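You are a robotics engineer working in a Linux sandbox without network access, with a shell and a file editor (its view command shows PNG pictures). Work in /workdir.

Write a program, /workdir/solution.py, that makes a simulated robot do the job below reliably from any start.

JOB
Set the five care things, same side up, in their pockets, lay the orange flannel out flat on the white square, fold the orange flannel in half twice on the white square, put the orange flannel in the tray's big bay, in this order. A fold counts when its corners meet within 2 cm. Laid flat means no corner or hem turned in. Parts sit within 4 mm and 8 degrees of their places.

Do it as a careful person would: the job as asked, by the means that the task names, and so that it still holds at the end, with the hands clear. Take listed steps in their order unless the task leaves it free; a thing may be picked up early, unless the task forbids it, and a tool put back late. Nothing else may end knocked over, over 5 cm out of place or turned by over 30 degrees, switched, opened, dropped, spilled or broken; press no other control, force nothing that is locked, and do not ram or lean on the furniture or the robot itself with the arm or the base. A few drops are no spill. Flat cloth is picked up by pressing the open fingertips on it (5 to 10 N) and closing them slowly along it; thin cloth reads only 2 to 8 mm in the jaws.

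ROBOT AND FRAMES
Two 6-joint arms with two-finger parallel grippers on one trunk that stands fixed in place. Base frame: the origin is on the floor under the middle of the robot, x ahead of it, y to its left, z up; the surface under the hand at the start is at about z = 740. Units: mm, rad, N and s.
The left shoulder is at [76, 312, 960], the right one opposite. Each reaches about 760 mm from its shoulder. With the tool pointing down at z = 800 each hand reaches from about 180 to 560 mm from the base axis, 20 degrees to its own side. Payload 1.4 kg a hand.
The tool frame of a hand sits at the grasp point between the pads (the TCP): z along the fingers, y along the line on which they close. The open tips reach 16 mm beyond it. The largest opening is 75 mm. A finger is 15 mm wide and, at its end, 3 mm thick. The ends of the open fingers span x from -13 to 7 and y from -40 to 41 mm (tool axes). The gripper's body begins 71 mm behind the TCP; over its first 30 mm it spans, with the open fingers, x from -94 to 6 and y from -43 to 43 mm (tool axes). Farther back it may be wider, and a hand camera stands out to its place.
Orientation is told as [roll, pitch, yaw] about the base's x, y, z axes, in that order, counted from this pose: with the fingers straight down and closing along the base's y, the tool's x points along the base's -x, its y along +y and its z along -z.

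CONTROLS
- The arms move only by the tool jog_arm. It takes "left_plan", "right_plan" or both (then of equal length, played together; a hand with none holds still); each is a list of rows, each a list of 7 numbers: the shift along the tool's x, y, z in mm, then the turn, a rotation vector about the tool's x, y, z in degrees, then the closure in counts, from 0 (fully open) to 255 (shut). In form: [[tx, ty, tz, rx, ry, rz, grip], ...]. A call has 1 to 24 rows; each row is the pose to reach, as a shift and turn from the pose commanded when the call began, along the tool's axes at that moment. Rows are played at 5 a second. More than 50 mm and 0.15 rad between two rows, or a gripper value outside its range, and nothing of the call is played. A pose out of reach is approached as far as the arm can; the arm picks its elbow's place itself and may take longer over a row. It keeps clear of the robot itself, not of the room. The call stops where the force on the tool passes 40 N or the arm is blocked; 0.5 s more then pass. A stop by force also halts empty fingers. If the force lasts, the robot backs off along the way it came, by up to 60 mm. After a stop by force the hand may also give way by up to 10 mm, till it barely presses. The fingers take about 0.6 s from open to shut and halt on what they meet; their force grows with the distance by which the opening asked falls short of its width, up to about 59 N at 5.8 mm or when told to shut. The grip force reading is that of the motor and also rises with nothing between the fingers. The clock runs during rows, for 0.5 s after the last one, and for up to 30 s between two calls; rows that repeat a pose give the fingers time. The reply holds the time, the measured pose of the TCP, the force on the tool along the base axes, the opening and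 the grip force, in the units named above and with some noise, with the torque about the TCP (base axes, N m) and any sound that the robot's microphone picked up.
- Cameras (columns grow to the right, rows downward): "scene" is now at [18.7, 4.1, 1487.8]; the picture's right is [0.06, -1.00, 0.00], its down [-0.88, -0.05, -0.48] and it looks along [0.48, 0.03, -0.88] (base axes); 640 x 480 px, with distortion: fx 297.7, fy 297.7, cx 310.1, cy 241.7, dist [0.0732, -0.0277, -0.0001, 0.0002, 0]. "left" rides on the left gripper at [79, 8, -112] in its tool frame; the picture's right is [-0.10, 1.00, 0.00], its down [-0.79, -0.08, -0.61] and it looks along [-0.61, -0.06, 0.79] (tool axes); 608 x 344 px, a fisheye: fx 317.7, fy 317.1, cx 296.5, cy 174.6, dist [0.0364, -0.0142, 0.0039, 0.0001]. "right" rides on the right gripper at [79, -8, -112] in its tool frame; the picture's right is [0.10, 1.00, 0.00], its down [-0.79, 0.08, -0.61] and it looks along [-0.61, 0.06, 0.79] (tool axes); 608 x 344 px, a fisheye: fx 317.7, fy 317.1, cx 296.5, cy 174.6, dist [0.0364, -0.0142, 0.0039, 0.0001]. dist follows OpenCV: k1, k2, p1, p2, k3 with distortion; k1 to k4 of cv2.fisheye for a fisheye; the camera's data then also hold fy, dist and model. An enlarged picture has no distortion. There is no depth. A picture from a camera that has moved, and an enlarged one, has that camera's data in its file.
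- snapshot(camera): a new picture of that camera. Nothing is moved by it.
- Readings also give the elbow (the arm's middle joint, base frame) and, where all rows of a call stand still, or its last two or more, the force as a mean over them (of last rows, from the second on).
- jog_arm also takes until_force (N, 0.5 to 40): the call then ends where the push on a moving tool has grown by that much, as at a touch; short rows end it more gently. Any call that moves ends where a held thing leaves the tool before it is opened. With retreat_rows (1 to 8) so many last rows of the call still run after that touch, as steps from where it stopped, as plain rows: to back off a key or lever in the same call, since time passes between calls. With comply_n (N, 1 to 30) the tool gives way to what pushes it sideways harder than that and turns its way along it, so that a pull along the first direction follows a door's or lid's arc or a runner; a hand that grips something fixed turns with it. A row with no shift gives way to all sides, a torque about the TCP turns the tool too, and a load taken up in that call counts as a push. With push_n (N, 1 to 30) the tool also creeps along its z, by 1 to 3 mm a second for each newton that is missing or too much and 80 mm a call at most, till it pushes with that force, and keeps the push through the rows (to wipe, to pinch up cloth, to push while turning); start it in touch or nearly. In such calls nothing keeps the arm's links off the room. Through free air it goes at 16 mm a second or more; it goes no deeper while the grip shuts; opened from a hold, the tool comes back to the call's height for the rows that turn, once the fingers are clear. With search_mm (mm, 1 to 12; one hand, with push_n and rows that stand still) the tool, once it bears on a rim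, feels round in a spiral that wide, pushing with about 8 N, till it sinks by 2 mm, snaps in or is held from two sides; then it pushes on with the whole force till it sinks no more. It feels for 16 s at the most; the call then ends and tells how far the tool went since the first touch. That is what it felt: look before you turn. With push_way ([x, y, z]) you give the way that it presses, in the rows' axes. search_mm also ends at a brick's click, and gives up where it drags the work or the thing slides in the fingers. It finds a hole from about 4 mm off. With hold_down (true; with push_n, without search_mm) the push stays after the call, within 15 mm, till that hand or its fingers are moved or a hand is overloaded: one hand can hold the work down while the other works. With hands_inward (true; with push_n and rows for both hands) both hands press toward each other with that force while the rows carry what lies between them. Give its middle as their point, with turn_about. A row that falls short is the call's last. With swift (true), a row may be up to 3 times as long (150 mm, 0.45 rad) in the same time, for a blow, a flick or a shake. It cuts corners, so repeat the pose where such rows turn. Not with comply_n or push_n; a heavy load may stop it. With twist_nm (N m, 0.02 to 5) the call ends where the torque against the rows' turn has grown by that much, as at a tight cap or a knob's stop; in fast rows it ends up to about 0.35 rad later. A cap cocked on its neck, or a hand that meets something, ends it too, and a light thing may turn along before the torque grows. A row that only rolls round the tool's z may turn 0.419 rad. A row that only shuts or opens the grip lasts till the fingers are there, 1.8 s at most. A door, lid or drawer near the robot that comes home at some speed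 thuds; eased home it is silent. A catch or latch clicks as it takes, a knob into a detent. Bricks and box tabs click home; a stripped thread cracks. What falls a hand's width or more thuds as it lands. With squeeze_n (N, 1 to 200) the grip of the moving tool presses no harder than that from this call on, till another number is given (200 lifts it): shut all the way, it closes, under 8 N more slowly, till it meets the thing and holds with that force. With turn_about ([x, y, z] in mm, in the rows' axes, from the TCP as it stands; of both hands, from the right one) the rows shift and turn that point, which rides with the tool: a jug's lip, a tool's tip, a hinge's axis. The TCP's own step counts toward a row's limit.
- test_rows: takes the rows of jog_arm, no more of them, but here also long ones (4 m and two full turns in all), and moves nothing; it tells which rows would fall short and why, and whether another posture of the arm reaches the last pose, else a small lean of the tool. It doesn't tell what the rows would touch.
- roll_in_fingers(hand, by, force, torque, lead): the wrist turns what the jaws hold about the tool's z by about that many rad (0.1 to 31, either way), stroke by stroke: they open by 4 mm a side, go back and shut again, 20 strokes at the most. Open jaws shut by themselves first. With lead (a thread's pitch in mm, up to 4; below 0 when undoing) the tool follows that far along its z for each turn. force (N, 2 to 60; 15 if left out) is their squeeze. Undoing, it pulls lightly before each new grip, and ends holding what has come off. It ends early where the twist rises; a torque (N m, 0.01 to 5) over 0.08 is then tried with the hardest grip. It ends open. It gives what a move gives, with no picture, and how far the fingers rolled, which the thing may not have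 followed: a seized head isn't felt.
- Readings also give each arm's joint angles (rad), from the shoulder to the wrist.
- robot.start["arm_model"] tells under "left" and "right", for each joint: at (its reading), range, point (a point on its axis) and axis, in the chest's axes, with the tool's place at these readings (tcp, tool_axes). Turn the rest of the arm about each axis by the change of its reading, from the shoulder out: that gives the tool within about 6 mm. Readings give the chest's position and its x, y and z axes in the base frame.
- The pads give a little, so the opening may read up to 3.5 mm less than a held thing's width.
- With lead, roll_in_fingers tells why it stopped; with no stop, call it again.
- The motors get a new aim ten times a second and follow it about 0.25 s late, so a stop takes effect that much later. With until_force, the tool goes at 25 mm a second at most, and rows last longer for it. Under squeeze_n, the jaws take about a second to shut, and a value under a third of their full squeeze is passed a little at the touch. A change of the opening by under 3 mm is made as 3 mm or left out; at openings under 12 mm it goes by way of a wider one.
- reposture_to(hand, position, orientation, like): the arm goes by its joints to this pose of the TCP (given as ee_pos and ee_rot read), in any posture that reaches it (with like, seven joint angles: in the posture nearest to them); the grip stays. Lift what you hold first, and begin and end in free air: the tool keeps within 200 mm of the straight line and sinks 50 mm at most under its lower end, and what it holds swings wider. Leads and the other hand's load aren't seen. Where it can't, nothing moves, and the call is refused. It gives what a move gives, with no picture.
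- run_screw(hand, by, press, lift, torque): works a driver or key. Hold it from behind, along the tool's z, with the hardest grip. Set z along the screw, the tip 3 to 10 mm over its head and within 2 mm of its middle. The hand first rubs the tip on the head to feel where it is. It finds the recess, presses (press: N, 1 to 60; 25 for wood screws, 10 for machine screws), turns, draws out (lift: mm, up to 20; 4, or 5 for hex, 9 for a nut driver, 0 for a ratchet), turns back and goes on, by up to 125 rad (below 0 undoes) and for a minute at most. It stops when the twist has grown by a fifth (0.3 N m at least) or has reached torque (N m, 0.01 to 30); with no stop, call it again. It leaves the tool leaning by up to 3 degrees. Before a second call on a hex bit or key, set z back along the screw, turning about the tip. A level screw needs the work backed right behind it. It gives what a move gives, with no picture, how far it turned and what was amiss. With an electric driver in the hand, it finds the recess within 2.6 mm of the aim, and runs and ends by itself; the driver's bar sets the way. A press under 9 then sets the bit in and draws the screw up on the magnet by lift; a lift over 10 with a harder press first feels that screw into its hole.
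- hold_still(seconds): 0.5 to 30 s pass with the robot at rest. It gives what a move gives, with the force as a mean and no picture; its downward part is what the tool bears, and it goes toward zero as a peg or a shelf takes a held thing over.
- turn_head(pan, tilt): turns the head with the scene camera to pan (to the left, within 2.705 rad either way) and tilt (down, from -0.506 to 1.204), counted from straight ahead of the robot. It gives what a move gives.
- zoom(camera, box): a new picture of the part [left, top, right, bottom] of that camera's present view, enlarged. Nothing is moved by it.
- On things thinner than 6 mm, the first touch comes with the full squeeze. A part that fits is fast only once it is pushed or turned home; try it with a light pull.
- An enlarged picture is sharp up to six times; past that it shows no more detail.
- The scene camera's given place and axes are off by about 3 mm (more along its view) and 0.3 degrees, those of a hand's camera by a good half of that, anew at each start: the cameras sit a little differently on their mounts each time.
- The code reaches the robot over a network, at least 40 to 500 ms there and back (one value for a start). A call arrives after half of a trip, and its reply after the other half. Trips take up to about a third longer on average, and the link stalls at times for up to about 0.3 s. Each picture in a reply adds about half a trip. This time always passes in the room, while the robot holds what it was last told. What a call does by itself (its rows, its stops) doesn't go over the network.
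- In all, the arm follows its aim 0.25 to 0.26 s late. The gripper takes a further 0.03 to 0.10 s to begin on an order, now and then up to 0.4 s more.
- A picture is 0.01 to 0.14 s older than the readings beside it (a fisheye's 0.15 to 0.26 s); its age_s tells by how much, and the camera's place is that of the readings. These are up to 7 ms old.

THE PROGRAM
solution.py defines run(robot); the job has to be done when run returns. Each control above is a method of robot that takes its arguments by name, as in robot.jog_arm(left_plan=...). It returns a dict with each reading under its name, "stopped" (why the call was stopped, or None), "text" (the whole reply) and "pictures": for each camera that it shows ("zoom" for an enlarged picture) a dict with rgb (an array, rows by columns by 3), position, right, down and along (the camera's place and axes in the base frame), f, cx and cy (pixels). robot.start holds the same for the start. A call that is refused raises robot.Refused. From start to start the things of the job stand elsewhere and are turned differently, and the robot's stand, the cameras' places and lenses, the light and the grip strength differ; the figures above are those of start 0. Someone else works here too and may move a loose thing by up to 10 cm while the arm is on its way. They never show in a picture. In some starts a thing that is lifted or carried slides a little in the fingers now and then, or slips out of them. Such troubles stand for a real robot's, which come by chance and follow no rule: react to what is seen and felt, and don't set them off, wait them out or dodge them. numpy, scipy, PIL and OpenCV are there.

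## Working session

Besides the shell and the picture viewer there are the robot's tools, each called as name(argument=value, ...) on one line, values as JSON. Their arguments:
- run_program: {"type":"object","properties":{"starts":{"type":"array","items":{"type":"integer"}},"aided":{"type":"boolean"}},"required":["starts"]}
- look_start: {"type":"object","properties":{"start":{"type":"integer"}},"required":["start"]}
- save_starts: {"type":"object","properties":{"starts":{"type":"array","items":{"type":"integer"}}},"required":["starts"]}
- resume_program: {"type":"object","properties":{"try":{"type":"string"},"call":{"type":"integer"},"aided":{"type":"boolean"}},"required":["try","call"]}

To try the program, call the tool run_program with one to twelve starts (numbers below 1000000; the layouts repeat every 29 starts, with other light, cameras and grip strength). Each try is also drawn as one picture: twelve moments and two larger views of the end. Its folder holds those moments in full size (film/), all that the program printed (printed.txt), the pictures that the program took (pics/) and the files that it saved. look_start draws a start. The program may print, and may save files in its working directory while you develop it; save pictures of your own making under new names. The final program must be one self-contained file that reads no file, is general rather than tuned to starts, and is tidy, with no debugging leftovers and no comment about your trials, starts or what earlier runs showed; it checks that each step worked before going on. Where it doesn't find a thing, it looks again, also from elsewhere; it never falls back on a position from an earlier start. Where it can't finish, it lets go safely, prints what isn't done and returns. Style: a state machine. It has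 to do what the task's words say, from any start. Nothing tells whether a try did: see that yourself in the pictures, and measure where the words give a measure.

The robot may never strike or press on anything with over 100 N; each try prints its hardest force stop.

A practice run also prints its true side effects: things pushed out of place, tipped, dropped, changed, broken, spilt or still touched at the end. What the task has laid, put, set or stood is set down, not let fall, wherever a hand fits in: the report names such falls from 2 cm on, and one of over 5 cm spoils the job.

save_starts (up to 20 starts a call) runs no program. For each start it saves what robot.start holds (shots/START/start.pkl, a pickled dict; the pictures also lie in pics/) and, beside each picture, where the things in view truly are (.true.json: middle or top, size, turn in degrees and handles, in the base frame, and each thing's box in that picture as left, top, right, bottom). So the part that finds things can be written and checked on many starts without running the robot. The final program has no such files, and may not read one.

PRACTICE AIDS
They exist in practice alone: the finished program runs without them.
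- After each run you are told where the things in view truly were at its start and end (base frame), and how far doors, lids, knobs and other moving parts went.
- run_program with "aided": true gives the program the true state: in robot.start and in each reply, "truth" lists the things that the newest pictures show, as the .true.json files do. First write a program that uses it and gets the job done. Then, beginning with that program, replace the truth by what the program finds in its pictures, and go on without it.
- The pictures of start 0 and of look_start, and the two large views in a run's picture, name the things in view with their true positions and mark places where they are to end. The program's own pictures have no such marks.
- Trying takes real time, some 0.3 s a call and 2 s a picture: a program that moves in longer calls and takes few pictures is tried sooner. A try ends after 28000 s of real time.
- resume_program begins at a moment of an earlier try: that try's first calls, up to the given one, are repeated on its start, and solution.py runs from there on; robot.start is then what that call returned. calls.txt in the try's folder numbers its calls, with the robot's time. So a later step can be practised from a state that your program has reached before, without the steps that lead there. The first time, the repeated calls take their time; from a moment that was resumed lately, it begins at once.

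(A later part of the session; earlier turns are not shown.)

```bash
cd /workdir && ls && ls src dev && wc -l src/*.py dev/*.py && cat src/a_geom.py src/b_kin.py
```

```text
__pycache__
_all.py
dev
pics
runs
shots
solution.py
src
start0
v
dev:
cal.pkl
e2.py
e3.py
e4.py
e5.py
e6.py
e7.py
e8.py
e9.py
exp_head.py
logger.py
mk.sh
multi.py
show.py
t1.py
t2.py
t3.py
t4.py
t5.py
t6.py
t7.py
t8.py
util.py

src:
a_geom.py
b_kin.py
c_edges.py
d_shapes.py
e_arm.py
  108 src/a_geom.py
   63 src/b_kin.py
  153 src/c_edges.py
   57 src/d_shapes.py
  211 src/e_arm.py
   20 dev/e2.py
   19 dev/e3.py
   27 dev/e4.py
   21 dev/e5.py
   20 dev/e6.py
   12 dev/e7.py
   12 dev/e8.py
   12 dev/e9.py
   25 dev/exp_head.py
  143 dev/logger.py
   18 dev/multi.py
   15 dev/show.py
    7 dev/t1.py
   21 dev/t2.py
   17 dev/t3.py
   40 dev/t4.py
   47 dev/t5.py
   17 dev/t6.py
   30 dev/t7.py
    3 dev/t8.py
   20 dev/util.py
 1138 total
import math
import time

import cv2
import numpy as np
from scipy import ndimage
from scipy.optimize import least_squares
from scipy.spatial.transform import Rotation

TABLE = 740.0
UP = np.array([0.0, 0.0, 1.0])
TOOL_DOWN = np.diag([-1.0, 1.0, -1.0])


def unit(v):
    v = np.asarray(v, float)
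    return v / max(np.linalg.norm(v), 1e-9)


def rot(vector):
    return cv2.Rodrigues(np.asarray(vector, float))[0]


def rotvec(matrix):
    return Rotation.from_matrix(matrix).as_rotvec()


def rot_z(angle):
    c, s = math.cos(angle), math.sin(angle)
    return np.array([[c, -s, 0.0], [s, c, 0.0], [0.0, 0.0, 1.0]])


def pose(R, p):
    T = np.eye(4)
    T[:3, :3], T[:3, 3] = R, p
    return T


def inverse(T):
    return pose(T[:3, :3].T, -T[:3, :3].T @ T[:3, 3])


def apply(T, points):
    return np.asarray(points, float) @ T[:3, :3].T + T[:3, 3]


def wrap(angle, period=2 * math.pi):
    return (angle + period / 2) % period - period / 2


class View:
    """A picture with its camera: T takes camera axes (right, down, along) to the base frame."""

    def __init__(self, picture, T=None):
        self.picture = picture
        self.rgb = np.ascontiguousarray(picture["rgb"])
        self.f = np.array([picture["f"], picture.get("fy", picture["f"])], float)
        self.c = np.array([picture["cx"], picture["cy"]], float)
        self.model = picture.get("model")
        self.dist = np.asarray(picture.get("dist", []), float)
        if T is None:
            u, _, vt = np.linalg.svd(np.array([picture["right"], picture["down"], picture["along"]], float).T)
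            T = pose(u @ vt, picture["position"])
        self.T = T

    def project(self, points, T=None):
        T = self.T if T is None else T
        q = (np.asarray(points, float) - T[:3, 3]) @ T[:3, :3]
        if self.model == "fisheye":
            r = np.maximum(np.hypot(q[..., 0], q[..., 1]), 1e-9)
            a = np.minimum(np.arctan2(r, q[..., 2]), 1.6)
            k, s = self.dist, a * a
            n = q[..., :2] * (a * (1 + s * (k[0] + s * (k[1] + s * (k[2] + s * k[3])))) / r)[..., None]
        else:
            n = q[..., :2] / np.maximum(q[..., 2:], 1e-3)
            if self.model == "radial":
                k, s = self.dist, np.minimum((n * n).sum(-1), 2.2)
                x, y = n[..., 0], n[..., 1]
                g = 1 + s * (k[0] + s * (k[1] + s * k[4]))
                n = np.stack([x * g + 2 * k[2] * x * y + k[3] * (s + 2 * x * x),
                              y * g + k[2] * (s + 2 * y * y) + 2 * k[3] * x * y], -1)
        return n * self.f + self.c

    def rays(self, pixels):
        n = (np.asarray(pixels, float) - self.c) / self.f
        r = np.maximum(np.linalg.norm(n, axis=-1), 1e-9)
        k, a = self.dist, r.copy()
        if self.model == "fisheye":
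            for _ in range(8):
                s = a * a
                a = r / (1 + s * (k[0] + s * (k[1] + s * (k[2] + s * k[3]))))
            d = np.concatenate([n * (np.sin(a) / r)[..., None], np.cos(a)[..., None]], -1)
        else:
            if self.model == "radial":
                for _ in range(8):
                    s = a * a
                    a = r / (1 + s * (k[0] + s * (k[1] + s * k[4])))
            d = np.concatenate([n * (a / r)[..., None], np.ones_like(r)[..., None]], -1)
        return d @ self.T[:3, :3].T

    def on_plane(self, pixels, z):
        d = self.rays(pixels)
        return self.T[:3, 3] + d * ((z - self.T[2, 3]) / np.minimum(d[..., 2:], -1e-6))

    def inside(self, pixels, margin=2):
        h, w = self.rgb.shape[:2]
        return ((pixels[..., 0] >= margin) & (pixels[..., 0] <= w - 1 - margin)
                & (pixels[..., 1] >= margin) & (pixels[..., 1] <= h - 1 - margin))
class Kinematics:
    """One arm's chain of six turning joints, in the base frame."""

    def __init__(self, start, side):
        model = start["arm_model"][side]
        self.used = [i for i, axis in enumerate(model["axis"]) if np.linalg.norm(axis) > 0.5]
        u, _, vt = np.linalg.svd(np.array(start["chest axes"], float).T)
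        chest = pose(u @ vt, start["chest position"])
        self.at = np.array(model["at"])[self.used]
        self.range = np.array(model["range"])[self.used]
        self.points = apply(chest, np.array(model["point"])[self.used])
        self.axes = np.array([unit(a) for a in np.array(model["axis"])[self.used]]) @ chest[:3, :3].T
        u, _, vt = np.linalg.svd(np.array(model["tool_axes"], float).T)
        self.home = chest @ pose(u @ vt, model["tcp"])
        self.foot = self.points[0, :2]

    def chain(self, q):
        """The tool's pose, and each joint's point and axis, at the joint angles q."""
        T, points, axes = np.eye(4), [], []
        for angle, point, axis in zip(q - self.at, self.points, self.axes):
            points.append(apply(T, point))
            axes.append(T[:3, :3] @ axis)
            R = rot(axis * angle)
            T = T @ pose(R, point - R @ point)
        return T @ self.home, np.array(points), np.array(axes)

    def forward(self, q):
        return self.chain(q)[0]

    def jacobian(self, q):
        T, points, axes = self.chain(q)
        return T, np.hstack([np.cross(axes, T[:3, 3] - points), axes]).T

    def solve(self, goal, q=None):
        """Joint angles that reach the pose, or None."""
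        low, high = self.range[:, 0] + 0.03, self.range[:, 1] - 0.03
        low[2] = 0.30
        if q is None:
            d = goal[:2, 3] - self.foot
            q = np.array([math.atan2(d[1], d[0]) * self.axes[0, 2], 0.7, 1.3, 1.0, 1.57, 0.0])
        weight = np.array([1, 1, 1, 200, 200, 200.0])
        for _ in range(40):
            T, J = self.jacobian(q)
            e = np.concatenate([goal[:3, 3] - T[:3, 3], rotvec(goal[:3, :3] @ T[:3, :3].T)]) * weight
            if np.linalg.norm(e) < 0.05:
                return q
            J = J * weight[:, None]
            step = np.linalg.solve(J.T @ J + 10 * np.eye(6), J.T @ e)
            new = np.clip(q + step * min(1.0, 0.5 / np.abs(step).max()), low, high)
            if np.abs(new - q).max() < 1e-4:
                break
            q = new
        return q if np.linalg.norm(e) < 0.5 else None


def reading_pose(reply, side):
    R = Rotation.from_euler("xyz", reply[side + "_ee_rot"]).as_matrix() @ TOOL_DOWN
    return pose(R, reply[side + "_ee_pos"])


def tool_axes(yaw, tilt=0.0, lean=0.0):
    """Fingers down, turned by yaw, then pointed forward by tilt and to the left by lean."""
    return rot_z(yaw) @ rot([lean, 0, 0]) @ rot([0, -tilt, 0]) @ TOOL_DOWN
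```

```bash
cd /workdir && cat src/c_edges.py src/d_shapes.py src/e_arm.py
```

```text
class Edges:
    """Sample points along a thing's edges. Across each edge, the feature named by `kind` falls
    toward the side that `out` points to."""

    def __init__(self, points=None, tangents=None, out=None, kind=None):
        self.points = np.zeros((0, 3)) if points is None else np.asarray(points, float)
        shape = self.points.shape
        self.tangents = np.zeros(shape) if tangents is None else np.broadcast_to(tangents, shape)
        self.out = np.zeros(shape) if out is None else np.broadcast_to(out, shape)
        self.kind = np.broadcast_to(0 if kind is None else kind, shape[:1])

    def __add__(self, other):
        return Edges(*[np.concatenate([getattr(self, k), getattr(other, k)])
                       for k in ("points", "tangents", "out", "kind")])

    def __getitem__(self, keep):
        return Edges(self.points[keep], self.tangents[keep], self.out[keep], self.kind[keep])

    def __len__(self):
        return len(self.points)

    def moved(self, T):
        R = T[:3, :3].T
        return Edges(apply(T, self.points), self.tangents @ R, self.out @ R, self.kind)

    def flipped(self):
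        return Edges(self.points, self.tangents, -self.out, self.kind)


WARM, BRIGHT, ANY = 0, 1, 2


def circle_edges(x, y, z, radius, kind, step=3.0):
    a = np.linspace(0, 2 * math.pi, max(12, int(2 * math.pi * radius / step)), endpoint=False)
    out = np.stack([np.cos(a), np.sin(a), 0 * a], 1)
    return Edges(out * radius + [x, y, z], np.cross(UP, out), out, kind)


def line_edges(a, b, out, kind, step=3.0):
    a, b = np.asarray(a, float), np.asarray(b, float)
    n = max(2, int(np.linalg.norm(b - a) / step))
    return Edges(a + (b - a) * ((np.arange(n) + 0.5) / n)[:, None], unit(b - a), out, kind)


def box_edges(x, y, z, length, width, kind, trim=2.0, step=3.0):
    edges = Edges()
    a, b = length / 2, width / 2
    for s in (-1, 1):
        edges += line_edges([x + s * a, y - b + trim, z], [x + s * a, y + b - trim, z], [s, 0, 0], kind, step)
        edges += line_edges([x - a + trim, y + s * b, z], [x + a - trim, y + s * b, z], [0, s, 0], kind, step)
    return edges


def features(view):
    """Warmth (red against blue) and log brightness of a picture."""
    if not hasattr(view, "layers"):
        rgb = cv2.GaussianBlur(view.rgb.astype(np.float32), (0, 0), 0.6) + 6.0
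        warm = (rgb[..., 0] - rgb[..., 2]) / (rgb[..., 0] + rgb[..., 2])
        view.layers = np.dstack([warm, np.log(rgb.mean(2))])
    return view.layers


def sample(image, pixels, border=cv2.BORDER_REPLICATE):
    flat = np.ascontiguousarray(pixels, np.float32).reshape(-1, 2)
    spare = -len(flat) % 1000
    flat = np.vstack([flat, np.zeros((spare, 2), np.float32)]).reshape(-1, 1000, 2)
    values = cv2.remap(image, flat, None, cv2.INTER_LINEAR, borderMode=border)
    values = values.reshape(-1, *image.shape[2:])
    return values[:len(values) - spare].reshape(*pixels.shape[:-1], *image.shape[2:])


def match_edges(view, edges, reach, hidden=None, T=None):
    """Where each sample's edge lies in the picture, within about `reach` pixels:
    the samples in sight, their target pixels, their normals and their weights (0 to 1)."""
    px = view.project(edges.points, T)
    along = view.project(edges.points + 0.5 * edges.tangents, T) - px
    along /= np.maximum(np.linalg.norm(along, axis=1, keepdims=True), 1e-9)
    normal = along[:, ::-1] * [1, -1]
    side = ((view.project(edges.points + 0.5 * edges.out, T) - px) * normal).sum(1)
    normal *= np.where(side < 0, -1, 1)[:, None]
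    keep = view.inside(px, 4)
    if hidden is not None and keep.any():
        keep &= sample(hidden, px) == 0
    if not keep.any():
        return edges[keep], px[keep], normal[keep], np.zeros(0)
    edges, px, along, normal = edges[keep], px[keep], along[keep], normal[keep]
    step = max(0.5, reach / 8)
    offsets = np.arange(-24, 25) * step if reach > 2 else np.arange(-14, 15) * step
    line = px[:, None] + normal[:, None] * offsets[None, :, None]
    profile = sum(sample(features(view), line + along[:, None] * t) for t in (-1.6, 0, 1.6)) / 3
    fall = -ndimage.gaussian_filter1d(profile, 1.3, axis=1, order=1, mode="nearest") * 4
    strength = np.where((edges.kind == WARM)[:, None], fall[..., 0] / 0.10, fall[..., 1] / 0.10)
    strength = np.where((edges.kind == ANY)[:, None], np.hypot(fall[..., 0] / 0.10, fall[..., 1] / 0.15), strength)
    strength = np.maximum(strength, 0)
    left, middle, right = strength[:, :-2], strength[:, 1:-1], strength[:, 2:]
    peak = (middle > left) & (middle >= right)
    if hidden is not None:
        peak &= sample(hidden, line[:, 1:-1]) == 0
    peak &= view.inside(line[:, 1:-1], 2)
    where = offsets[1:-1] + step * 0.5 * (left - right) / np.minimum(left - 2 * middle + right, -1e-6) * peak
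    vote = peak * middle ** 2 / (1 + middle ** 2) * np.exp(-0.5 * (where / reach) ** 2)
    best = (vote * (1 + np.minimum(middle, 4))).argmax(1)
    rows = np.arange(len(best))
    return edges, px + normal * where[rows, best][:, None], normal, vote[rows, best]


def fit_edges(views, place, x, prior, reaches, noise=1.0):
    """Fit the numbers x so that edges lie on their pictures.

    views: (view, function of the thing's pose and the camera's pose giving its edges, mask or None).
    place(x, i): the thing's pose and the camera's pose for view i.
    prior(x): residuals that hold x near what was expected.
    Gives x, its information matrix, the share of samples matched and their number."""
    x = np.array(x, float)
    info, share, count = np.zeros((len(x), len(x))), 0.0, 0
    for reach in reaches:
        found = []
        for i, (view, model, hidden) in enumerate(views):
            thing, camera = place(x, i)
            edges, target, normal, weight = match_edges(view, model(thing, camera).moved(thing), reach, hidden, camera)
            found.append((apply(inverse(thing), edges.points), target, normal, weight))

        def misfit(y):
            parts = []
            for i, (points, target, normal, _) in enumerate(found):
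                thing, camera = place(y, i)
                parts.append(((views[i][0].project(apply(thing, points), camera) - target) * normal).sum(1))
            return np.concatenate(parts)

        weight = np.concatenate([f[3] for f in found])
        count = len(weight)
        if count == 0:
            return x, info, 0.0, 0
        r, p = misfit(x), prior(x)
        steps = np.eye(len(x)) * 1e-4
        J = np.stack([(misfit(x + s) - r) / 1e-4 for s in steps], 1)
        P = np.stack([(prior(x + s) - p) / 1e-4 for s in steps], 1)
        scale = max(0.5 * reach, 0.5)
        change = np.zeros(len(x))
        for _ in range(4):
            w = weight / (1 + ((r + J @ change) / scale) ** 2) / max(noise, scale) ** 2
            info = J.T @ (J * w[:, None])
            change = -np.linalg.solve(info + P.T @ P + 1e-9 * np.eye(len(x)), J.T @ (w * r) + P.T @ p)
        x = x + change
        share = float(np.mean((np.abs(r + J @ change) < max(1.2, reach)) & (weight > 0.2)))
    return x, info, share, count


def nudged(T, x, about=None):
    """The pose T shifted by x[:3] and turned by x[3:] about a point (its own origin if none)."""
    about = T[:3, 3] if about is None else about
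    R = rot(x[3:6])
    return pose(R @ T[:3, :3], about + R @ (T[:3, 3] - about) + x[:3])
TRAY_SIZE, TRAY_TOP, POCKET_DEPTH = (332.0, 220.0), 22.0, 12.5
BAY = (-66.0, 0.0, 184.0, 204.0)
ROUND_POCKETS = [(66.0, 69.0, 28.2), (66.0, 0.0, 22.8), (66.0, -69.0, 28.2)]
BOX_POCKETS = [(133.0, 69.4, 37.0, 53.0), (133.0, -37.4, 39.0, 115.0)]
SQUARE_OUTER, SQUARE_INNER = 330.0, 316.0
FINGER = np.array([[6.5, 0, 16], [6.5, 3, 16], [-2, 0, 16], [-2, 3, 16], [-14, 0, 0], [-14, 5, 0],
                   [6.5, 0, -68], [6.5, 28, -68], [-62, 0, -68], [-62, 28, -68]], float)
PALM = np.array([[x, y, z] for x in (-94, 13) for y in (-66, 0, 66) for z in (-66, -100)], float)


def tray_rims():
    rims = Edges()
    for x, y, radius in ROUND_POCKETS:
        rims += circle_edges(x, y, TRAY_TOP, radius, BRIGHT)
    for x, y, length, width in BOX_POCKETS + [BAY]:
        rims += box_edges(x, y, TRAY_TOP, length, width, BRIGHT)
    return rims.flipped()


TRAY_RIMS = tray_rims()
TAPE = (box_edges(0, 0, 0, SQUARE_OUTER, SQUARE_OUTER, BRIGHT, step=6)
        + box_edges(0, 0, 0, SQUARE_INNER, SQUARE_INNER, BRIGHT, step=6).flipped())


def tray_edges(tray, camera):
    eye = apply(inverse(tray), camera[:3, 3])
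    outline = box_edges(0, 0, TRAY_TOP, *TRAY_SIZE, WARM, trim=9)
    outline.points[((eye - outline.points) * outline.out).sum(1) > 0, 2] = 0
    return TRAY_RIMS + outline


def flat_pose(x, y, yaw, z=TABLE):
    return pose(rot_z(yaw), [x, y, z])


def yaw_of(T):
    return math.atan2(T[1, 0], T[0, 0])


def cover(mask, view, points, grow=0, T=None):
    """Mark in the mask what the hull of these points hides."""
    T = view.T if T is None else T
    if (((points - T[:3, 3]) @ T[:3, 2]) < 5).any():
        return mask
    hull = cv2.convexHull(np.clip(view.project(points, T), -5000, 5000).round().astype(np.int32))
    cv2.fillConvexPoly(mask, hull, 255)
    if grow:
        cv2.polylines(mask, [hull], True, 255, 2 * grow)
    return mask


def gripper_mask(view, opening):
    """What the hand's own fingers and palm hide in its camera's picture."""
    mask = np.zeros(view.rgb.shape[:2], np.uint8)
    for s in (-1, 1):
        cover(mask, view, (FINGER + [0, opening / 2, 0]) * [1, s, 1], 5, view.mount)
    return cover(mask, view, PALM, 6, view.mount)
class Trouble(Exception):
    """A step could not be done."""


def counts(opening):
    return float(np.clip(255 * (1 - opening / 75.0), 0, 255))


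TIP = np.array([3.0, 0.0, 16.0])


def tips_at(point, yaw, tilt=0.0):
    """The tool's pose with the middle between the fingertips at the point."""
    R = tool_axes(yaw, tilt)
    return pose(R, np.asarray(point, float) - R @ TIP)


class Arm:
    """One arm. Its readings are off by unknown joint and mount errors, which it learns from its
    camera; all poses given to it and by it are the corrected ones."""

    SPREAD = np.array([0.03] * 6 + [7.0] * 3 + [2.0] * 3 + [0.003] * 3)
    FRICTION = np.array([0.003, 0.009, 0.012, 0.013, 0.011, 0.012])

    def __init__(self, link, side):
        self.link, self.side = link, side
        self.sign = 1 if side == "left" else -1
        self.kin = Kinematics(link.last, side)
        self.errors = np.zeros(len(self.SPREAD))
        self.sightings = []
        self.aim = self.read()
        self.mount = inverse(self.aim) @ View(link.last["pictures"][side]).T
        self.grip = counts(self.opening)

    @property
    def opening(self):
        return self.link.last[self.side + "_opening"]

    @property
    def joints(self):
        return np.array(self.link.last[self.side + "_joint angles"])[self.kin.used]

    @property
    def force(self):
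        last = self.link.last
        return np.array(last.get(self.side + "_mean force", last[self.side + "_contact_force"]))

    def read(self):
        return reading_pose(self.link.last, self.side)

    def sag(self, q):
        """How the wrist gives under the gripper's weight."""
        T, points, axes = self.kin.chain(q)
        moments = (np.cross(points[5] + 40 * T[:3, 2] - points, -UP) * axes).sum(1)
        return moments * np.array([0, 0, 0, 8e-5, 4e-5, 0])

    def correction(self, q, errors, sag=None):
        sag = self.sag(q) if sag is None else sag
        return pose(np.eye(3), errors[6:9]) @ self.kin.forward(q + errors[:6] + sag) @ inverse(self.kin.forward(q))

    @property
    def tool(self):
        return self.correction(self.joints, self.errors) @ self.read()

    def true_mount(self, errors):
        return nudged(self.mount, errors[9:])

    def picture(self):
        """A picture from the hand's camera, with its best known pose and the gripper masked."""
        view = View(self.link.call("snapshot", camera=self.side)["pictures"][self.side])
        view.joints, view.read = self.joints, view.T @ inverse(self.mount)
        view.mount = self.mount
        view.hidden = gripper_mask(view, self.opening)
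        self.place(view)
        return view

    def place(self, view):
        view.tool = self.correction(view.joints, self.errors) @ view.read
        view.T = view.tool @ self.true_mount(self.errors)

    def learn(self, view, camera, info):
        """Take in a measured camera pose (info: its weight, for shifts and turns about the tool)."""
        spread = np.linalg.inv(info + 1e-6 * np.eye(6)) * 2 + np.diag([0.7] * 3 + [0.002] * 3) ** 2
        weight = np.linalg.cholesky(np.linalg.inv(spread)).T
        self.sightings.append((view.joints, self.sag(view.joints), view.read, camera, view.tool[:3, 3], weight))
        self.sightings = self.sightings[:8] + self.sightings[8:][-14:]
        for _ in range(2):
            info, pull = np.diag(self.SPREAD ** -2), -self.errors / self.SPREAD ** 2
            for q, sag, read, camera, about, weight in self.sightings:
                tool = self.correction(q, self.errors, sag) @ read
                expected = tool @ self.true_mount(self.errors)
                step = camera @ inverse(expected)
                miss = weight @ np.concatenate([apply(step, about) - about, rotvec(step[:3, :3])])
                R, lever = tool[:3, :3], about - expected[:3, 3]
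                J = np.zeros((6, len(self.errors)))
                J[:, :6] = self.kin.jacobian(q + self.errors[:6])[1]
                J[:3, 6:9], J[:3, 9:12], J[3:, 12:] = np.eye(3), R, R
                J[:3, 12:] = np.cross(R.T, lever).T
                J = weight @ J
                trust = 1 / (1 + miss @ miss / 36) if len(self.sightings) > 3 else 1.0
                info += trust * J.T @ J
                pull += trust * J.T @ miss
            self.errors = self.errors + np.linalg.solve(info, pull)

    def joints_for(self, goal, seed=None):
        """The joint readings at which the tool truly stands at the goal, or None."""
        shifted = pose(goal[:3, :3], goal[:3, 3] - self.errors[6:9])
        q = self.kin.solve(shifted, None if seed is None else seed + self.errors[:6])
        if q is None:
            return None
        q = q - self.errors[:6] - self.sag(q)
        return q if (q > self.kin.range[:, 0] + 0.01).all() and (q < self.kin.range[:, 1] - 0.01).all() else None

    def comfortable(self, goal, bend=0.62):
        """Whether the goal is in reach with room to spare in the elbow and the wrist."""
        q = self.joints_for(goal)
        return (q is not None and q[2] > bend
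                and (q[3:] > self.kin.range[3:, 0] + 0.08).all() and (q[3:] < self.kin.range[3:, 1] - 0.08).all())

    def least_tilt(self, points, yaw, most=0.85, least=0.0):
        """The smallest tilt about the level closing line at which the fingertips reach all the points."""
        for tilt in np.arange(least, most + 0.01, 0.05):
            if all(self.comfortable(tips_at(p, yaw, tilt)) for p in points):
                return tilt
        return None

    def aim_joints(self):
        q = self.kin.solve(self.aim, self.joints)
        return self.joints if q is None else q

    def path(self, goals, step, count=None):
        """Joint readings along straight lines through the goals, about `step` mm apart."""
        q0 = self.aim_joints()
        p0 = (self.correction(q0, self.errors) @ self.aim)[:3, 3]
        rows = []
        for goal in goals:
            q1 = self.joints_for(goal)
            if q1 is None:
                q1 = self.joints_for(goal, q0)
            if q1 is None:
                raise Trouble(f"the {self.side} hand does not reach {np.round(goal[:3, 3])}")
            turns = [self.kin.forward(q0 + (q1 - q0) * s)[:3, :3] for s in np.linspace(0, 1, 5)]
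            turn = 4 * max(np.linalg.norm(rotvec(a.T @ b)) for a, b in zip(turns, turns[1:]))
            n = count or max(1, math.ceil(np.linalg.norm(goal[:3, 3] - p0) / step), math.ceil(turn / min(0.13, step / 200)))
            for s in np.arange(1, n) / n:
                q = q0 + (q1 - q0) * s
                R = (self.correction(q, self.errors) @ self.kin.forward(q))[:3, :3]
                straight = self.joints_for(pose(R, p0 + (goal[:3, 3] - p0) * s), q)
                rows.append(q if straight is None else straight)
            rows.append(q1)
            q0, p0 = q1, goal[:3, 3]
        return rows

    def poses(self, path):
        """The poses to command for a path, split where a step would be too long for one row."""
        poses, q0, T0 = [], self.aim_joints(), self.aim
        for q in path:
            T = self.kin.forward(q)
            n = max(math.ceil(np.linalg.norm(T[:3, 3] - T0[:3, 3]) / 47),
                    math.ceil(np.linalg.norm(rotvec(T0[:3, :3].T @ T[:3, :3])) / 0.14))
            poses += [self.kin.forward(q0 + (q - q0) * i / n) for i in range(1, n)] + [T]
            q0, T0 = q, T
        return poses

    def rows(self, poses, grips=None):
        grips = [self.grip] * len(poses) if grips is None else grips
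        steps = [inverse(self.aim) @ T for T in poses]
        return [[round(float(v), 3) for v in (*D[:3, 3], *np.degrees(rotvec(D[:3, :3])), g)] for D, g in zip(steps, grips)]

    def play(self, poses, grips=None, **options):
        """Command the poses; gives the reason for a stop, if any."""
        return play(self.link, {self: (poses, grips)}, **options)

    def move(self, *goals, step=40.0, rest=0, **options):
        poses = self.poses(self.path(goals, step))
        return self.play(poses + poses[-1:] * rest, **options)

    def set_opening(self, opening, rows=1, rest=1, **options):
        grips = list(np.linspace(self.grip, counts(opening), rows + 1)[1:]) + [counts(opening)] * rest
        return self.play([self.aim] * len(grips), grips, **options)


def play(link, plans, **options):
    """Play the poses and grips of one arm or of both together, in as many calls as it takes."""
    length = max(len(poses) for poses, _ in plans.values())
    for first in range(0, length, 24):
        rows, ends = {}, {}
        for arm, (poses, grips) in plans.items():
            take = [min(i, len(poses) - 1) for i in range(first, min(length, first + 24))]
            rows[arm.side + "_plan"] = arm.rows([poses[i] for i in take], grips and [grips[i] for i in take])
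            ends[arm] = poses[take[-1]]
        stopped = link.call("jog_arm", **rows, **options)["stopped"]
        for arm, end in ends.items():
            arm.aim = arm.read() if stopped or "push_n" in options else end
            arm.grip = rows[arm.side + "_plan"][-1][6]
        if stopped:
            return stopped
    return None


class Link:
    """The calls to the robot, and its newest readings."""

    def __init__(self, robot):
        self.robot, self.last = robot, robot.start

    def call(self, name, **arguments):
        reply = getattr(self.robot, name)(**arguments)
        if "left_ee_pos" in reply:
            self.last = reply
        return reply
```

```bash
cd /workdir && cat dev/logger.py dev/mk.sh dev/util.py dev/show.py dev/multi.py dev/e9.py
```

```text
import pickle, io
LOG=[]; NOTES=[]
_call=Link.call
def _logged(self,name,**k):
    r=_call(self,name,**k)
    rec={a:b for a,b in r.items() if a!='pictures'}
    if r.get('pictures'):
        rec['pictures']={c:{a:b for a,b in p.items() if a!='rgb'} for c,p in r['pictures'].items()}
    LOG.append((name,k,rec))
    return r
Link.call=_logged
def note(*a):
    NOTES.append(f'[{len(LOG)}] '+' '.join(str(np.round(x,2).tolist()) if isinstance(x,(np.ndarray,np.floating,float)) else str(x) for x in a))
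def dump(robot,extra=None):
    open('notes.txt','w').write('\n'.join(NOTES)+'\n')
    pickle.dump(({a:b for a,b in robot.start.items() if a!='pictures'},LOG,extra),open('log.pkl','wb'))
def guarded(body):
    def run(robot):
        try: body(robot)
        except Exception:
            import traceback; note(traceback.format_exc()); print('EXC')
        finally: dump(robot)
    return run
def truth_of(r,name):
    return [t for t in r['truth'] if name in t['name']]
def quick_cal(link,arms,start):
    tr=truth_of(start,'tray')[0]; sq=truth_of(start,'square')[0]
    tray=flat_pose(*tr['centre'][:2],math.radians(tr['yaw'])); square=flat_pose(*sq['top'][:2],0)
    for arm in arms:
        c=(square if arm.sign>0 else tray)[:3,3]
        for yaw,tilt,dist,hh in[(0,0,150,170),(-0.9,0.0,130,130),(0.9,0.1,130,130),(0.2,0.4,160,110),(-0.4,-0.15,60,190)]:
            yaw=yaw-arm.sign*0.4
            T=pose(tool_axes(yaw,tilt),c-rot_z(yaw)@[dist*0.6,0,0]+[0,0,hh])
            if arm.joints_for(T) is None: note('skip'); continue
            arm.move(T,rest=4); v=arm.picture()
            model=lambda t,cam:TAPE.moved(square)+tray_edges(tray,cam).moved(tray)
            x,info,share,n=fit_edges([(v,model,v.hidden)],lambda x,i:(np.eye(4),nudged(v.T,x,v.tool[:3,3])),np.zeros(6),lambda x:x/np.array([8,8,8,.06,.06,.06]),[16,12,8,6,4,3,2,1.5,1,1] if not arm.sightings else [6,4,3,2,1.5,1,1])
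            arm.learn(v,nudged(v.T,x,v.tool[:3,3]),info)
            note(arm.side,x[:3],np.degrees(x[3:]),share,n)
        note('errors',np.degrees(arm.errors[:6]),arm.errors[6:12])
        arm.move(pose(tool_axes(0),[260,arm.sign*460,958]))
def scene_zoom(link,p,half):
    if not hasattr(link,'sv'): link.sv=View(link.call('snapshot',camera='scene')['pictures']['scene'])
    c=link.sv.project(np.array(p,float)); c=np.clip(c,[half,half*.75],[640-half,480-half*.75])
    r=link.call('zoom',camera='scene',box=[int(c[0]-half),int(c[1]-half*.75),int(c[0]+half),int(c[1]+half*.75)])
    f=truth_of(r,'orange')
    if f: note('cloth',f[0]['own_corners'],f[0]['lies_open'],f[0]['top_z'],{k:v for k,v in f[0].items() if k not in('name','centre','corners','own_corners','lies_open','top_z','box')})
    return f[0] if f else None
def together(link,goals,step=30,rest=0,grips=None,**o):
    n=max(len(a.path(g,step)) for a,g in goals.items())
    plans={}
    for a,g in goals.items():
        k=max(1,math.ceil(n/len(g)))
        ps=[a.kin.forward(q) for q in a.path(g,step,k)]
        plans[a]=(ps+ps[-1:]*rest,None)
    return play(link,plans,**o)
def st(a,tag): note(tag,a.side,str(a.link.last['stopped'])[:60],'tool',a.tool[:3,3],'F',a.force,'open',a.opening,a.link.last[a.side+'_grasp_force'])
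def park(*arms):
    for a in arms: a.move(pose(tool_axes(0),[260,a.sign*460,958]))
def save_cal(arms): note('CAL',repr({a.side:np.round(a.errors,5).tolist() for a in arms}))
def P(p,z): return np.array([p[0],p[1],TABLE+z])
def tip(a): return apply(a.tool,TIP)
class Lab:
    def __init__(s,robot):
        s.robot=robot; s.link=link=Link(robot); s.L,s.R=Arm(link,'left'),Arm(link,'right')
        quick_cal(link,[s.L,s.R],robot.start)
        s.sq=np.array(truth_of(robot.start,'square')[0]['top'],float)
        NOTES.clear()
    def look(s,at=None):
        f=scene_zoom(s.link,s.sq if at is None else at,85); return np.array(f['own_corners'])
    def drag(s,strokes,push=4,opening=8):
        tilt={a:a.least_tilt([P(p,0),P(q,0)],y) for a,(p,q,y) in strokes.items()}
        G=lambda a,k,z:tips_at(P(strokes[a][k],z),strokes[a][2],tilt[a])
        for a in strokes: a.grip=counts(opening)
        together(s.link,{a:[G(a,0,70)] for a in strokes},step=45)
        together(s.link,{a:[G(a,0,5)] for a in strokes},step=15,rest=2)
        play(s.link,{a:([a.aim]*6,None) for a in strokes},push_n=push)
        together(s.link,{a:[G(a,1,tip(a)[2]-TABLE)] for a in strokes},step=8,rest=3,push_n=push)
        for a in strokes: st(a,'drag')
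        together(s.link,{a:[tips_at(tip(a)+[0,0,70],strokes[a][2],tilt[a])] for a in strokes},step=15)
    def flatten(s):
        C=s.look(); u=unit(C[3]-C[0]); w=np.cross(u,UP); L,R=s.L,s.R
        s.drag({L:(C[3]-18*u+18*w,s.sq+[-107,107,0],0),R:(C[0]+18*u+18*w,s.sq+[-107,-107,0],.4)})
        park(L,R)
    def pinch(s,spots,opening=30,push=7,rows=10):
        for a in spots: a.grip=counts(opening)
        together(s.link,{a:[tips_at(P(p,60),y,t)] for a,(p,y,t) in spots.items()},step=45)
        together(s.link,{a:[tips_at(P(p,5),y,t)] for a,(p,y,t) in spots.items()},step=12,rest=2)
        play(s.link,{a:([a.aim]*8,None) for a in spots},push_n=push)
        for _ in range(4):
            n=max(2,int(rows*max(a.opening for a in spots)/opening))
            if not play(s.link,{a:([a.aim]*(n+3),list(np.linspace(counts(a.opening),255,n))+[255]*3) for a in spots},push_n=push): break
        for a in spots: st(a,'pinch')
    def snap(s,*arms):
        for a in arms: s.link.call('snapshot',camera=a.side)
import os,re
def start_no():
    m=re.search(r'start(\d+)',os.getcwd()); return int(m.group(1)) if m else -1
def flat2(b):
    L,R=b.L,b.R
    b.flatten(); C=b.look()
    m=C.mean(0); ins=lambda i,d:C[i]+unit(m-C[i])*d
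    b.drag({L:(ins(2,45),ins(2,25),-0.6),R:(ins(0,45),ins(0,20),0.9)}); park(L,R); return b.look()
def fold(b,spec,opening,push=7,height=95,end_z=8,rel=30,back=None,show=True):
    """spec: arm -> (from, to, yaw0, yaw1)"""
    link=b.link
    t0={a:a.least_tilt([P(s[0],0),P(s[0],60)],s[2]) for a,s in spec.items()}
    t1={a:a.least_tilt([P(s[1],0),P(s[1],60)],s[3]) for a,s in spec.items()}
    note('tilts',list(t0.values()),list(t1.values()))
    b.pinch({a:(s[0],s[2],t0[a]) for a,s in spec.items()},opening,push,14)
    def at(a,s):
        p,q,y0,y1=spec[a]; k=(1-math.cos(math.pi*s))/2
        return tips_at(P(p+(q-p)*k,end_z*s+height*math.sin(math.pi*s)),y0+(y1-y0)*k,t0[a]+(t1[a]-t0[a])*k)
    together(link,{a:[at(a,s) for s in np.linspace(.1,1,10)] for a in spec},step=14,rest=2)
    for a in spec: st(a,'over')
    if show: b.snap(*spec)
    b.look()
    play(link,{a:([a.aim]*6,list(np.linspace(255,counts(rel),4))+[counts(rel)]*2) for a in spec})
    together(link,{a:[tips_at(tip(a)+unit(s[1]-s[0])*(back or 0)+[0,0,70],s[3],t1[a])] for a,s in spec.items()},step=12)
    park(*spec); return b.look()

def carry(link,goals,**o):
    for _ in range(3):
        r=together(link,goals,**o)
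        if not r: return
        note('STOP',r[:80]); return
def airfold(b,spec,start,way,opening,lift=150,length=125,push=7,tilt=0.0,extra=0,rel=30,show=True,endz=6):
    """spec: arm -> (point, yaw); start: shift of the hanging line at touch down"""
    link=b.link
    ends={a:p+start+way*(length+extra) for a,(p,y) in spec.items()}
    t={a:a.least_tilt([P(p,0),P(p,lift),P(p+start,lift),P(ends[a],0)],y,least=tilt) for a,(p,y) in spec.items()}
    note('tilts',list(t.values()))
    b.pinch({a:(p,y,t[a]) for a,(p,y) in spec.items()},opening,push,16)
    G=lambda a,d,z:tips_at(P(spec[a][0]+d,z),spec[a][1],t[a])
    carry(link,{a:[G(a,0,lift)] for a in spec},step=14,rest=2)
    carry(link,{a:[G(a,start-way*15,lift)] for a in spec},step=10,rest=4)
    for a in spec: st(a,'hang')
    b.look()
    carry(link,{a:[G(a,start+way*(length+extra)*k,z) for k,z in((0,length),(.25,length*.8),(.5,length*.55),(.75,length*.28),(1,endz))] for a in spec},step=10,rest=2)
    if show: b.snap(list(spec)[0])
    play(link,{a:([a.aim]*6,list(np.linspace(255,counts(rel),4))+[counts(rel)]*2) for a in spec})
    together(link,{a:[G(a,start+way*(length+extra+10),60)] for a in spec},step=10)
    park(*spec); return b.look()
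#!/bin/bash
cd /workdir; (for f in src/[a-y]_*.py; do cat $f; echo; echo; done; for f in "$@"; do cat $f; echo; done) > solution.py
python3 -m py_compile solution.py
import glob,json,pickle,sys,os
src=''.join(open(f).read()+'\n\n' for f in sorted(glob.glob('/workdir/src/[a-y]_*.py')))
exec(compile(src,'/workdir/_all.py','exec'))
open('/workdir/_all.py','w').write(src)
def loadpic(path):
    d=json.load(open(path+'.json'))
    d['rgb']=cv2.imread(path+'.png')[...,::-1].copy()
    return d
def save(name,rgb):
    cv2.imwrite('/workdir/v/'+name+'.png',np.ascontiguousarray(rgb[...,::-1]) if rgb.ndim==3 else rgb)
def ortho(view,c,yaw,w,h,z,s):
    u,v=np.meshgrid((np.arange(int(w*s))+.5)/s-w/2,-((np.arange(int(h*s))+.5)/s-h/2))
    P=np.stack([u,v,0*u],-1)@rot_z(yaw).T+[c[0],c[1],z]
    px=view.project(P).astype(np.float32)
    return cv2.remap(view.rgb,px[...,0],px[...,1],cv2.INTER_CUBIC)
def grid(ims,n,size=None):
    if size: ims=[cv2.resize(i,size,interpolation=cv2.INTER_AREA) for i in ims]
    ims=list(ims)
    while len(ims)%n: ims.append(ims[0]*0)
    return np.vstack([np.hstack(ims[i:i+n]) for i in range(0,len(ims),n)])
import sys,glob,cv2,numpy as np
run=sys.argv[1]
if run=='last': run=sorted(glob.glob('/workdir/runs/*/'))[-1]
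else: run=glob.glob(f'/workdir/runs/{run}*/')[0]
pat=sys.argv[2]; sl=eval('np.s_['+(sys.argv[3] if len(sys.argv)>3 else ':')+']'); n=int(sys.argv[4]) if len(sys.argv)>4 else 2
fs=sorted([f for p in pat.split(',') for f in glob.glob(run+f'pics/*{p}.png')],key=lambda f:int(f.split('/')[-1].split('_')[0]))[sl]
W=min(640,1320//n); ims=[]
H=max(int(cv2.imread(f).shape[0]*W/cv2.imread(f).shape[1]) for f in fs)
for f in fs:
    im=cv2.imread(f); k=min(W/im.shape[1],H/im.shape[0]); im=cv2.resize(im,None,fx=k,fy=k,interpolation=cv2.INTER_AREA)[:H,:W]
    im=np.clip(255*(im/255.)**0.8,0,255).astype(np.uint8)
    o=np.zeros((H,W,3),np.uint8); o[:im.shape[0],:im.shape[1]]=im
    cv2.putText(o,f.split('/')[-1][:-4],(4,16),0,.5,(0,255,255),1); ims.append(o)
while len(ims)%n: ims.append(ims[0]*0)
cv2.imwrite('/workdir/v/o.png',np.vstack([np.hstack(ims[i:i+n]) for i in range(0,len(ims),n)]))
import sys,glob,cv2,numpy as np
runs=sorted(glob.glob('/workdir/runs/*/'),key=lambda r:(int(r.split('/')[-2].split('_')[0]),int(r.split('start')[-1].strip('/').split('_')[0])))
num=sys.argv[1] if sys.argv[1]!='last' else runs[-1].split('/')[-2].split('_')[0]
runs=[r for r in runs if r.split('/')[-2].split('_')[0] in num.split(',')]
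pat=sys.argv[2]; sl=eval('np.s_['+sys.argv[3]+']'); rows=[]
for run in runs:
    fs=sorted([f for p in pat.split(',') for f in glob.glob(run+f'pics/*{p}.png')],key=lambda f:int(f.split('/')[-1].split('_')[0]))
    fs=fs[sl] if isinstance(sl,slice) else [fs[i] for i in sl]
    n=len(fs); W=min(440,1400//n); H=W*3//4; ims=[]
    for f in fs:
        im=cv2.imread(f); k=max(W/im.shape[1],H/im.shape[0]); im=cv2.resize(im,None,fx=k*1.002,fy=k*1.002,interpolation=cv2.INTER_AREA); o=(im.shape[1]-W)//2; im=im[:H,o:o+W]
        im=np.clip(255*(im/255.)**0.8,0,255).astype(np.uint8)
        cv2.putText(im,run.split('/')[-2].split('_')[1]+' '+f.split('/')[-1][:-4],(4,16),0,.45,(0,255,255),1); ims.append(im)
    rows.append(np.hstack(ims))
    if len(sys.argv)>4:
        print('==',run); print(''.join(open(run+'notes.txt').readlines()[-int(sys.argv[4]):]),end='')
w=max(r.shape[1] for r in rows)
cv2.imwrite('/workdir/v/o.png',np.vstack([np.pad(r,((0,0),(0,w-r.shape[1]),(0,0))) for r in rows]))
@guarded
def run(robot):
    b=Lab(robot); L,R,link=b.L,b.R,b.link
    C=flat2(b); NOTES[:]=NOTES[-1:]
    k=start_no()//29
    r,l=(C[0]+C[1])/2,(C[2]+C[3])/2; u=unit(l-r); w=np.cross(u,UP); a=math.atan2(u[1],u[0])
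    op,ins=[(50,15),(70,15),(50,30)][k]
    C=airfold(b,{R:(r+u*ins,a),L:(l-u*ins,a-math.pi)},w*10,-w,op,tilt=0.25)
    note('gaps',C[1]-C[0],C[2]-C[3])
    r,l=(C[0]+C[1])/2,(C[2]+C[3])/2; u=unit(l-r); w=np.cross(u,UP); a=math.atan2(w[1],w[0])
    C=airfold(b,{R:((r+l)/2-w*60,a)},u*10,-u,[60,75,75][k],lift=160)
    note('gaps',C-C.mean(0))
```

View /workdir/start0/pics/000_scene.png

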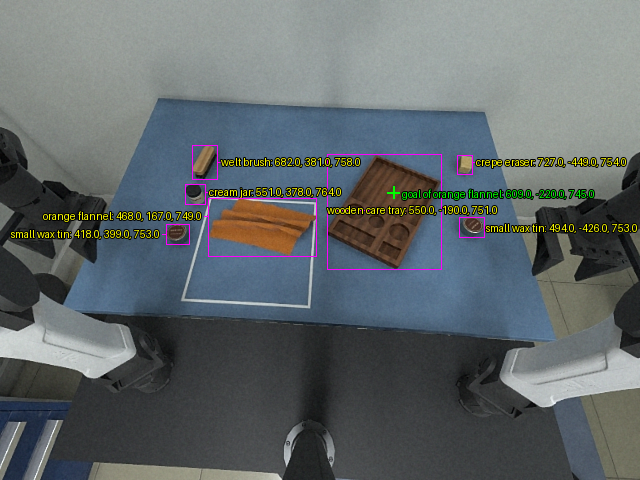

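```bash
cd /workdir && ls runs | tail -12 && python3 dev/multi.py last zoom "[2,3,4,5,6]" 3 2>&1 | tail -20; python3 -c "
import json
for t in json.load(open('shots/0/pics/000_scene.true.json')): print(t)
" | cut -c1-420
```

```text
008_start0
009_start0
010_start0
011_start0
012_start29
013_start0
013_start29
013_start58
013_start87
014_start0
014_start29
014_start58
== /workdir/runs/014_start0/
[60] cloth [[308.0, 189.0, 746.0], [367.0, 157.0, 779.0], [348.0, 202.0, 764.0], [315.0, 210.0, 749.0]] 0.16 915.0 {}
[67] cloth [[316.0, 193.0, 741.0], [368.0, 132.0, 741.0], [384.0, 184.0, 741.0], [339.0, 189.0, 750.0]] 0.31 782.0 {}
[67] gaps [[-35.75, 18.5, -2.25], [16.25, -42.5, -2.25], [32.25, 9.5, -2.25], [-12.75, 14.5, 6.75]]
Traceback (most recent call last):
  File "/workdir/dev/multi.py", line 8, in <module>
    fs=fs[sl] if isinstance(sl,slice) else [fs[i] for i in sl]
                                            ~~^^^
IndexError: list index out of range
time_s
things
```

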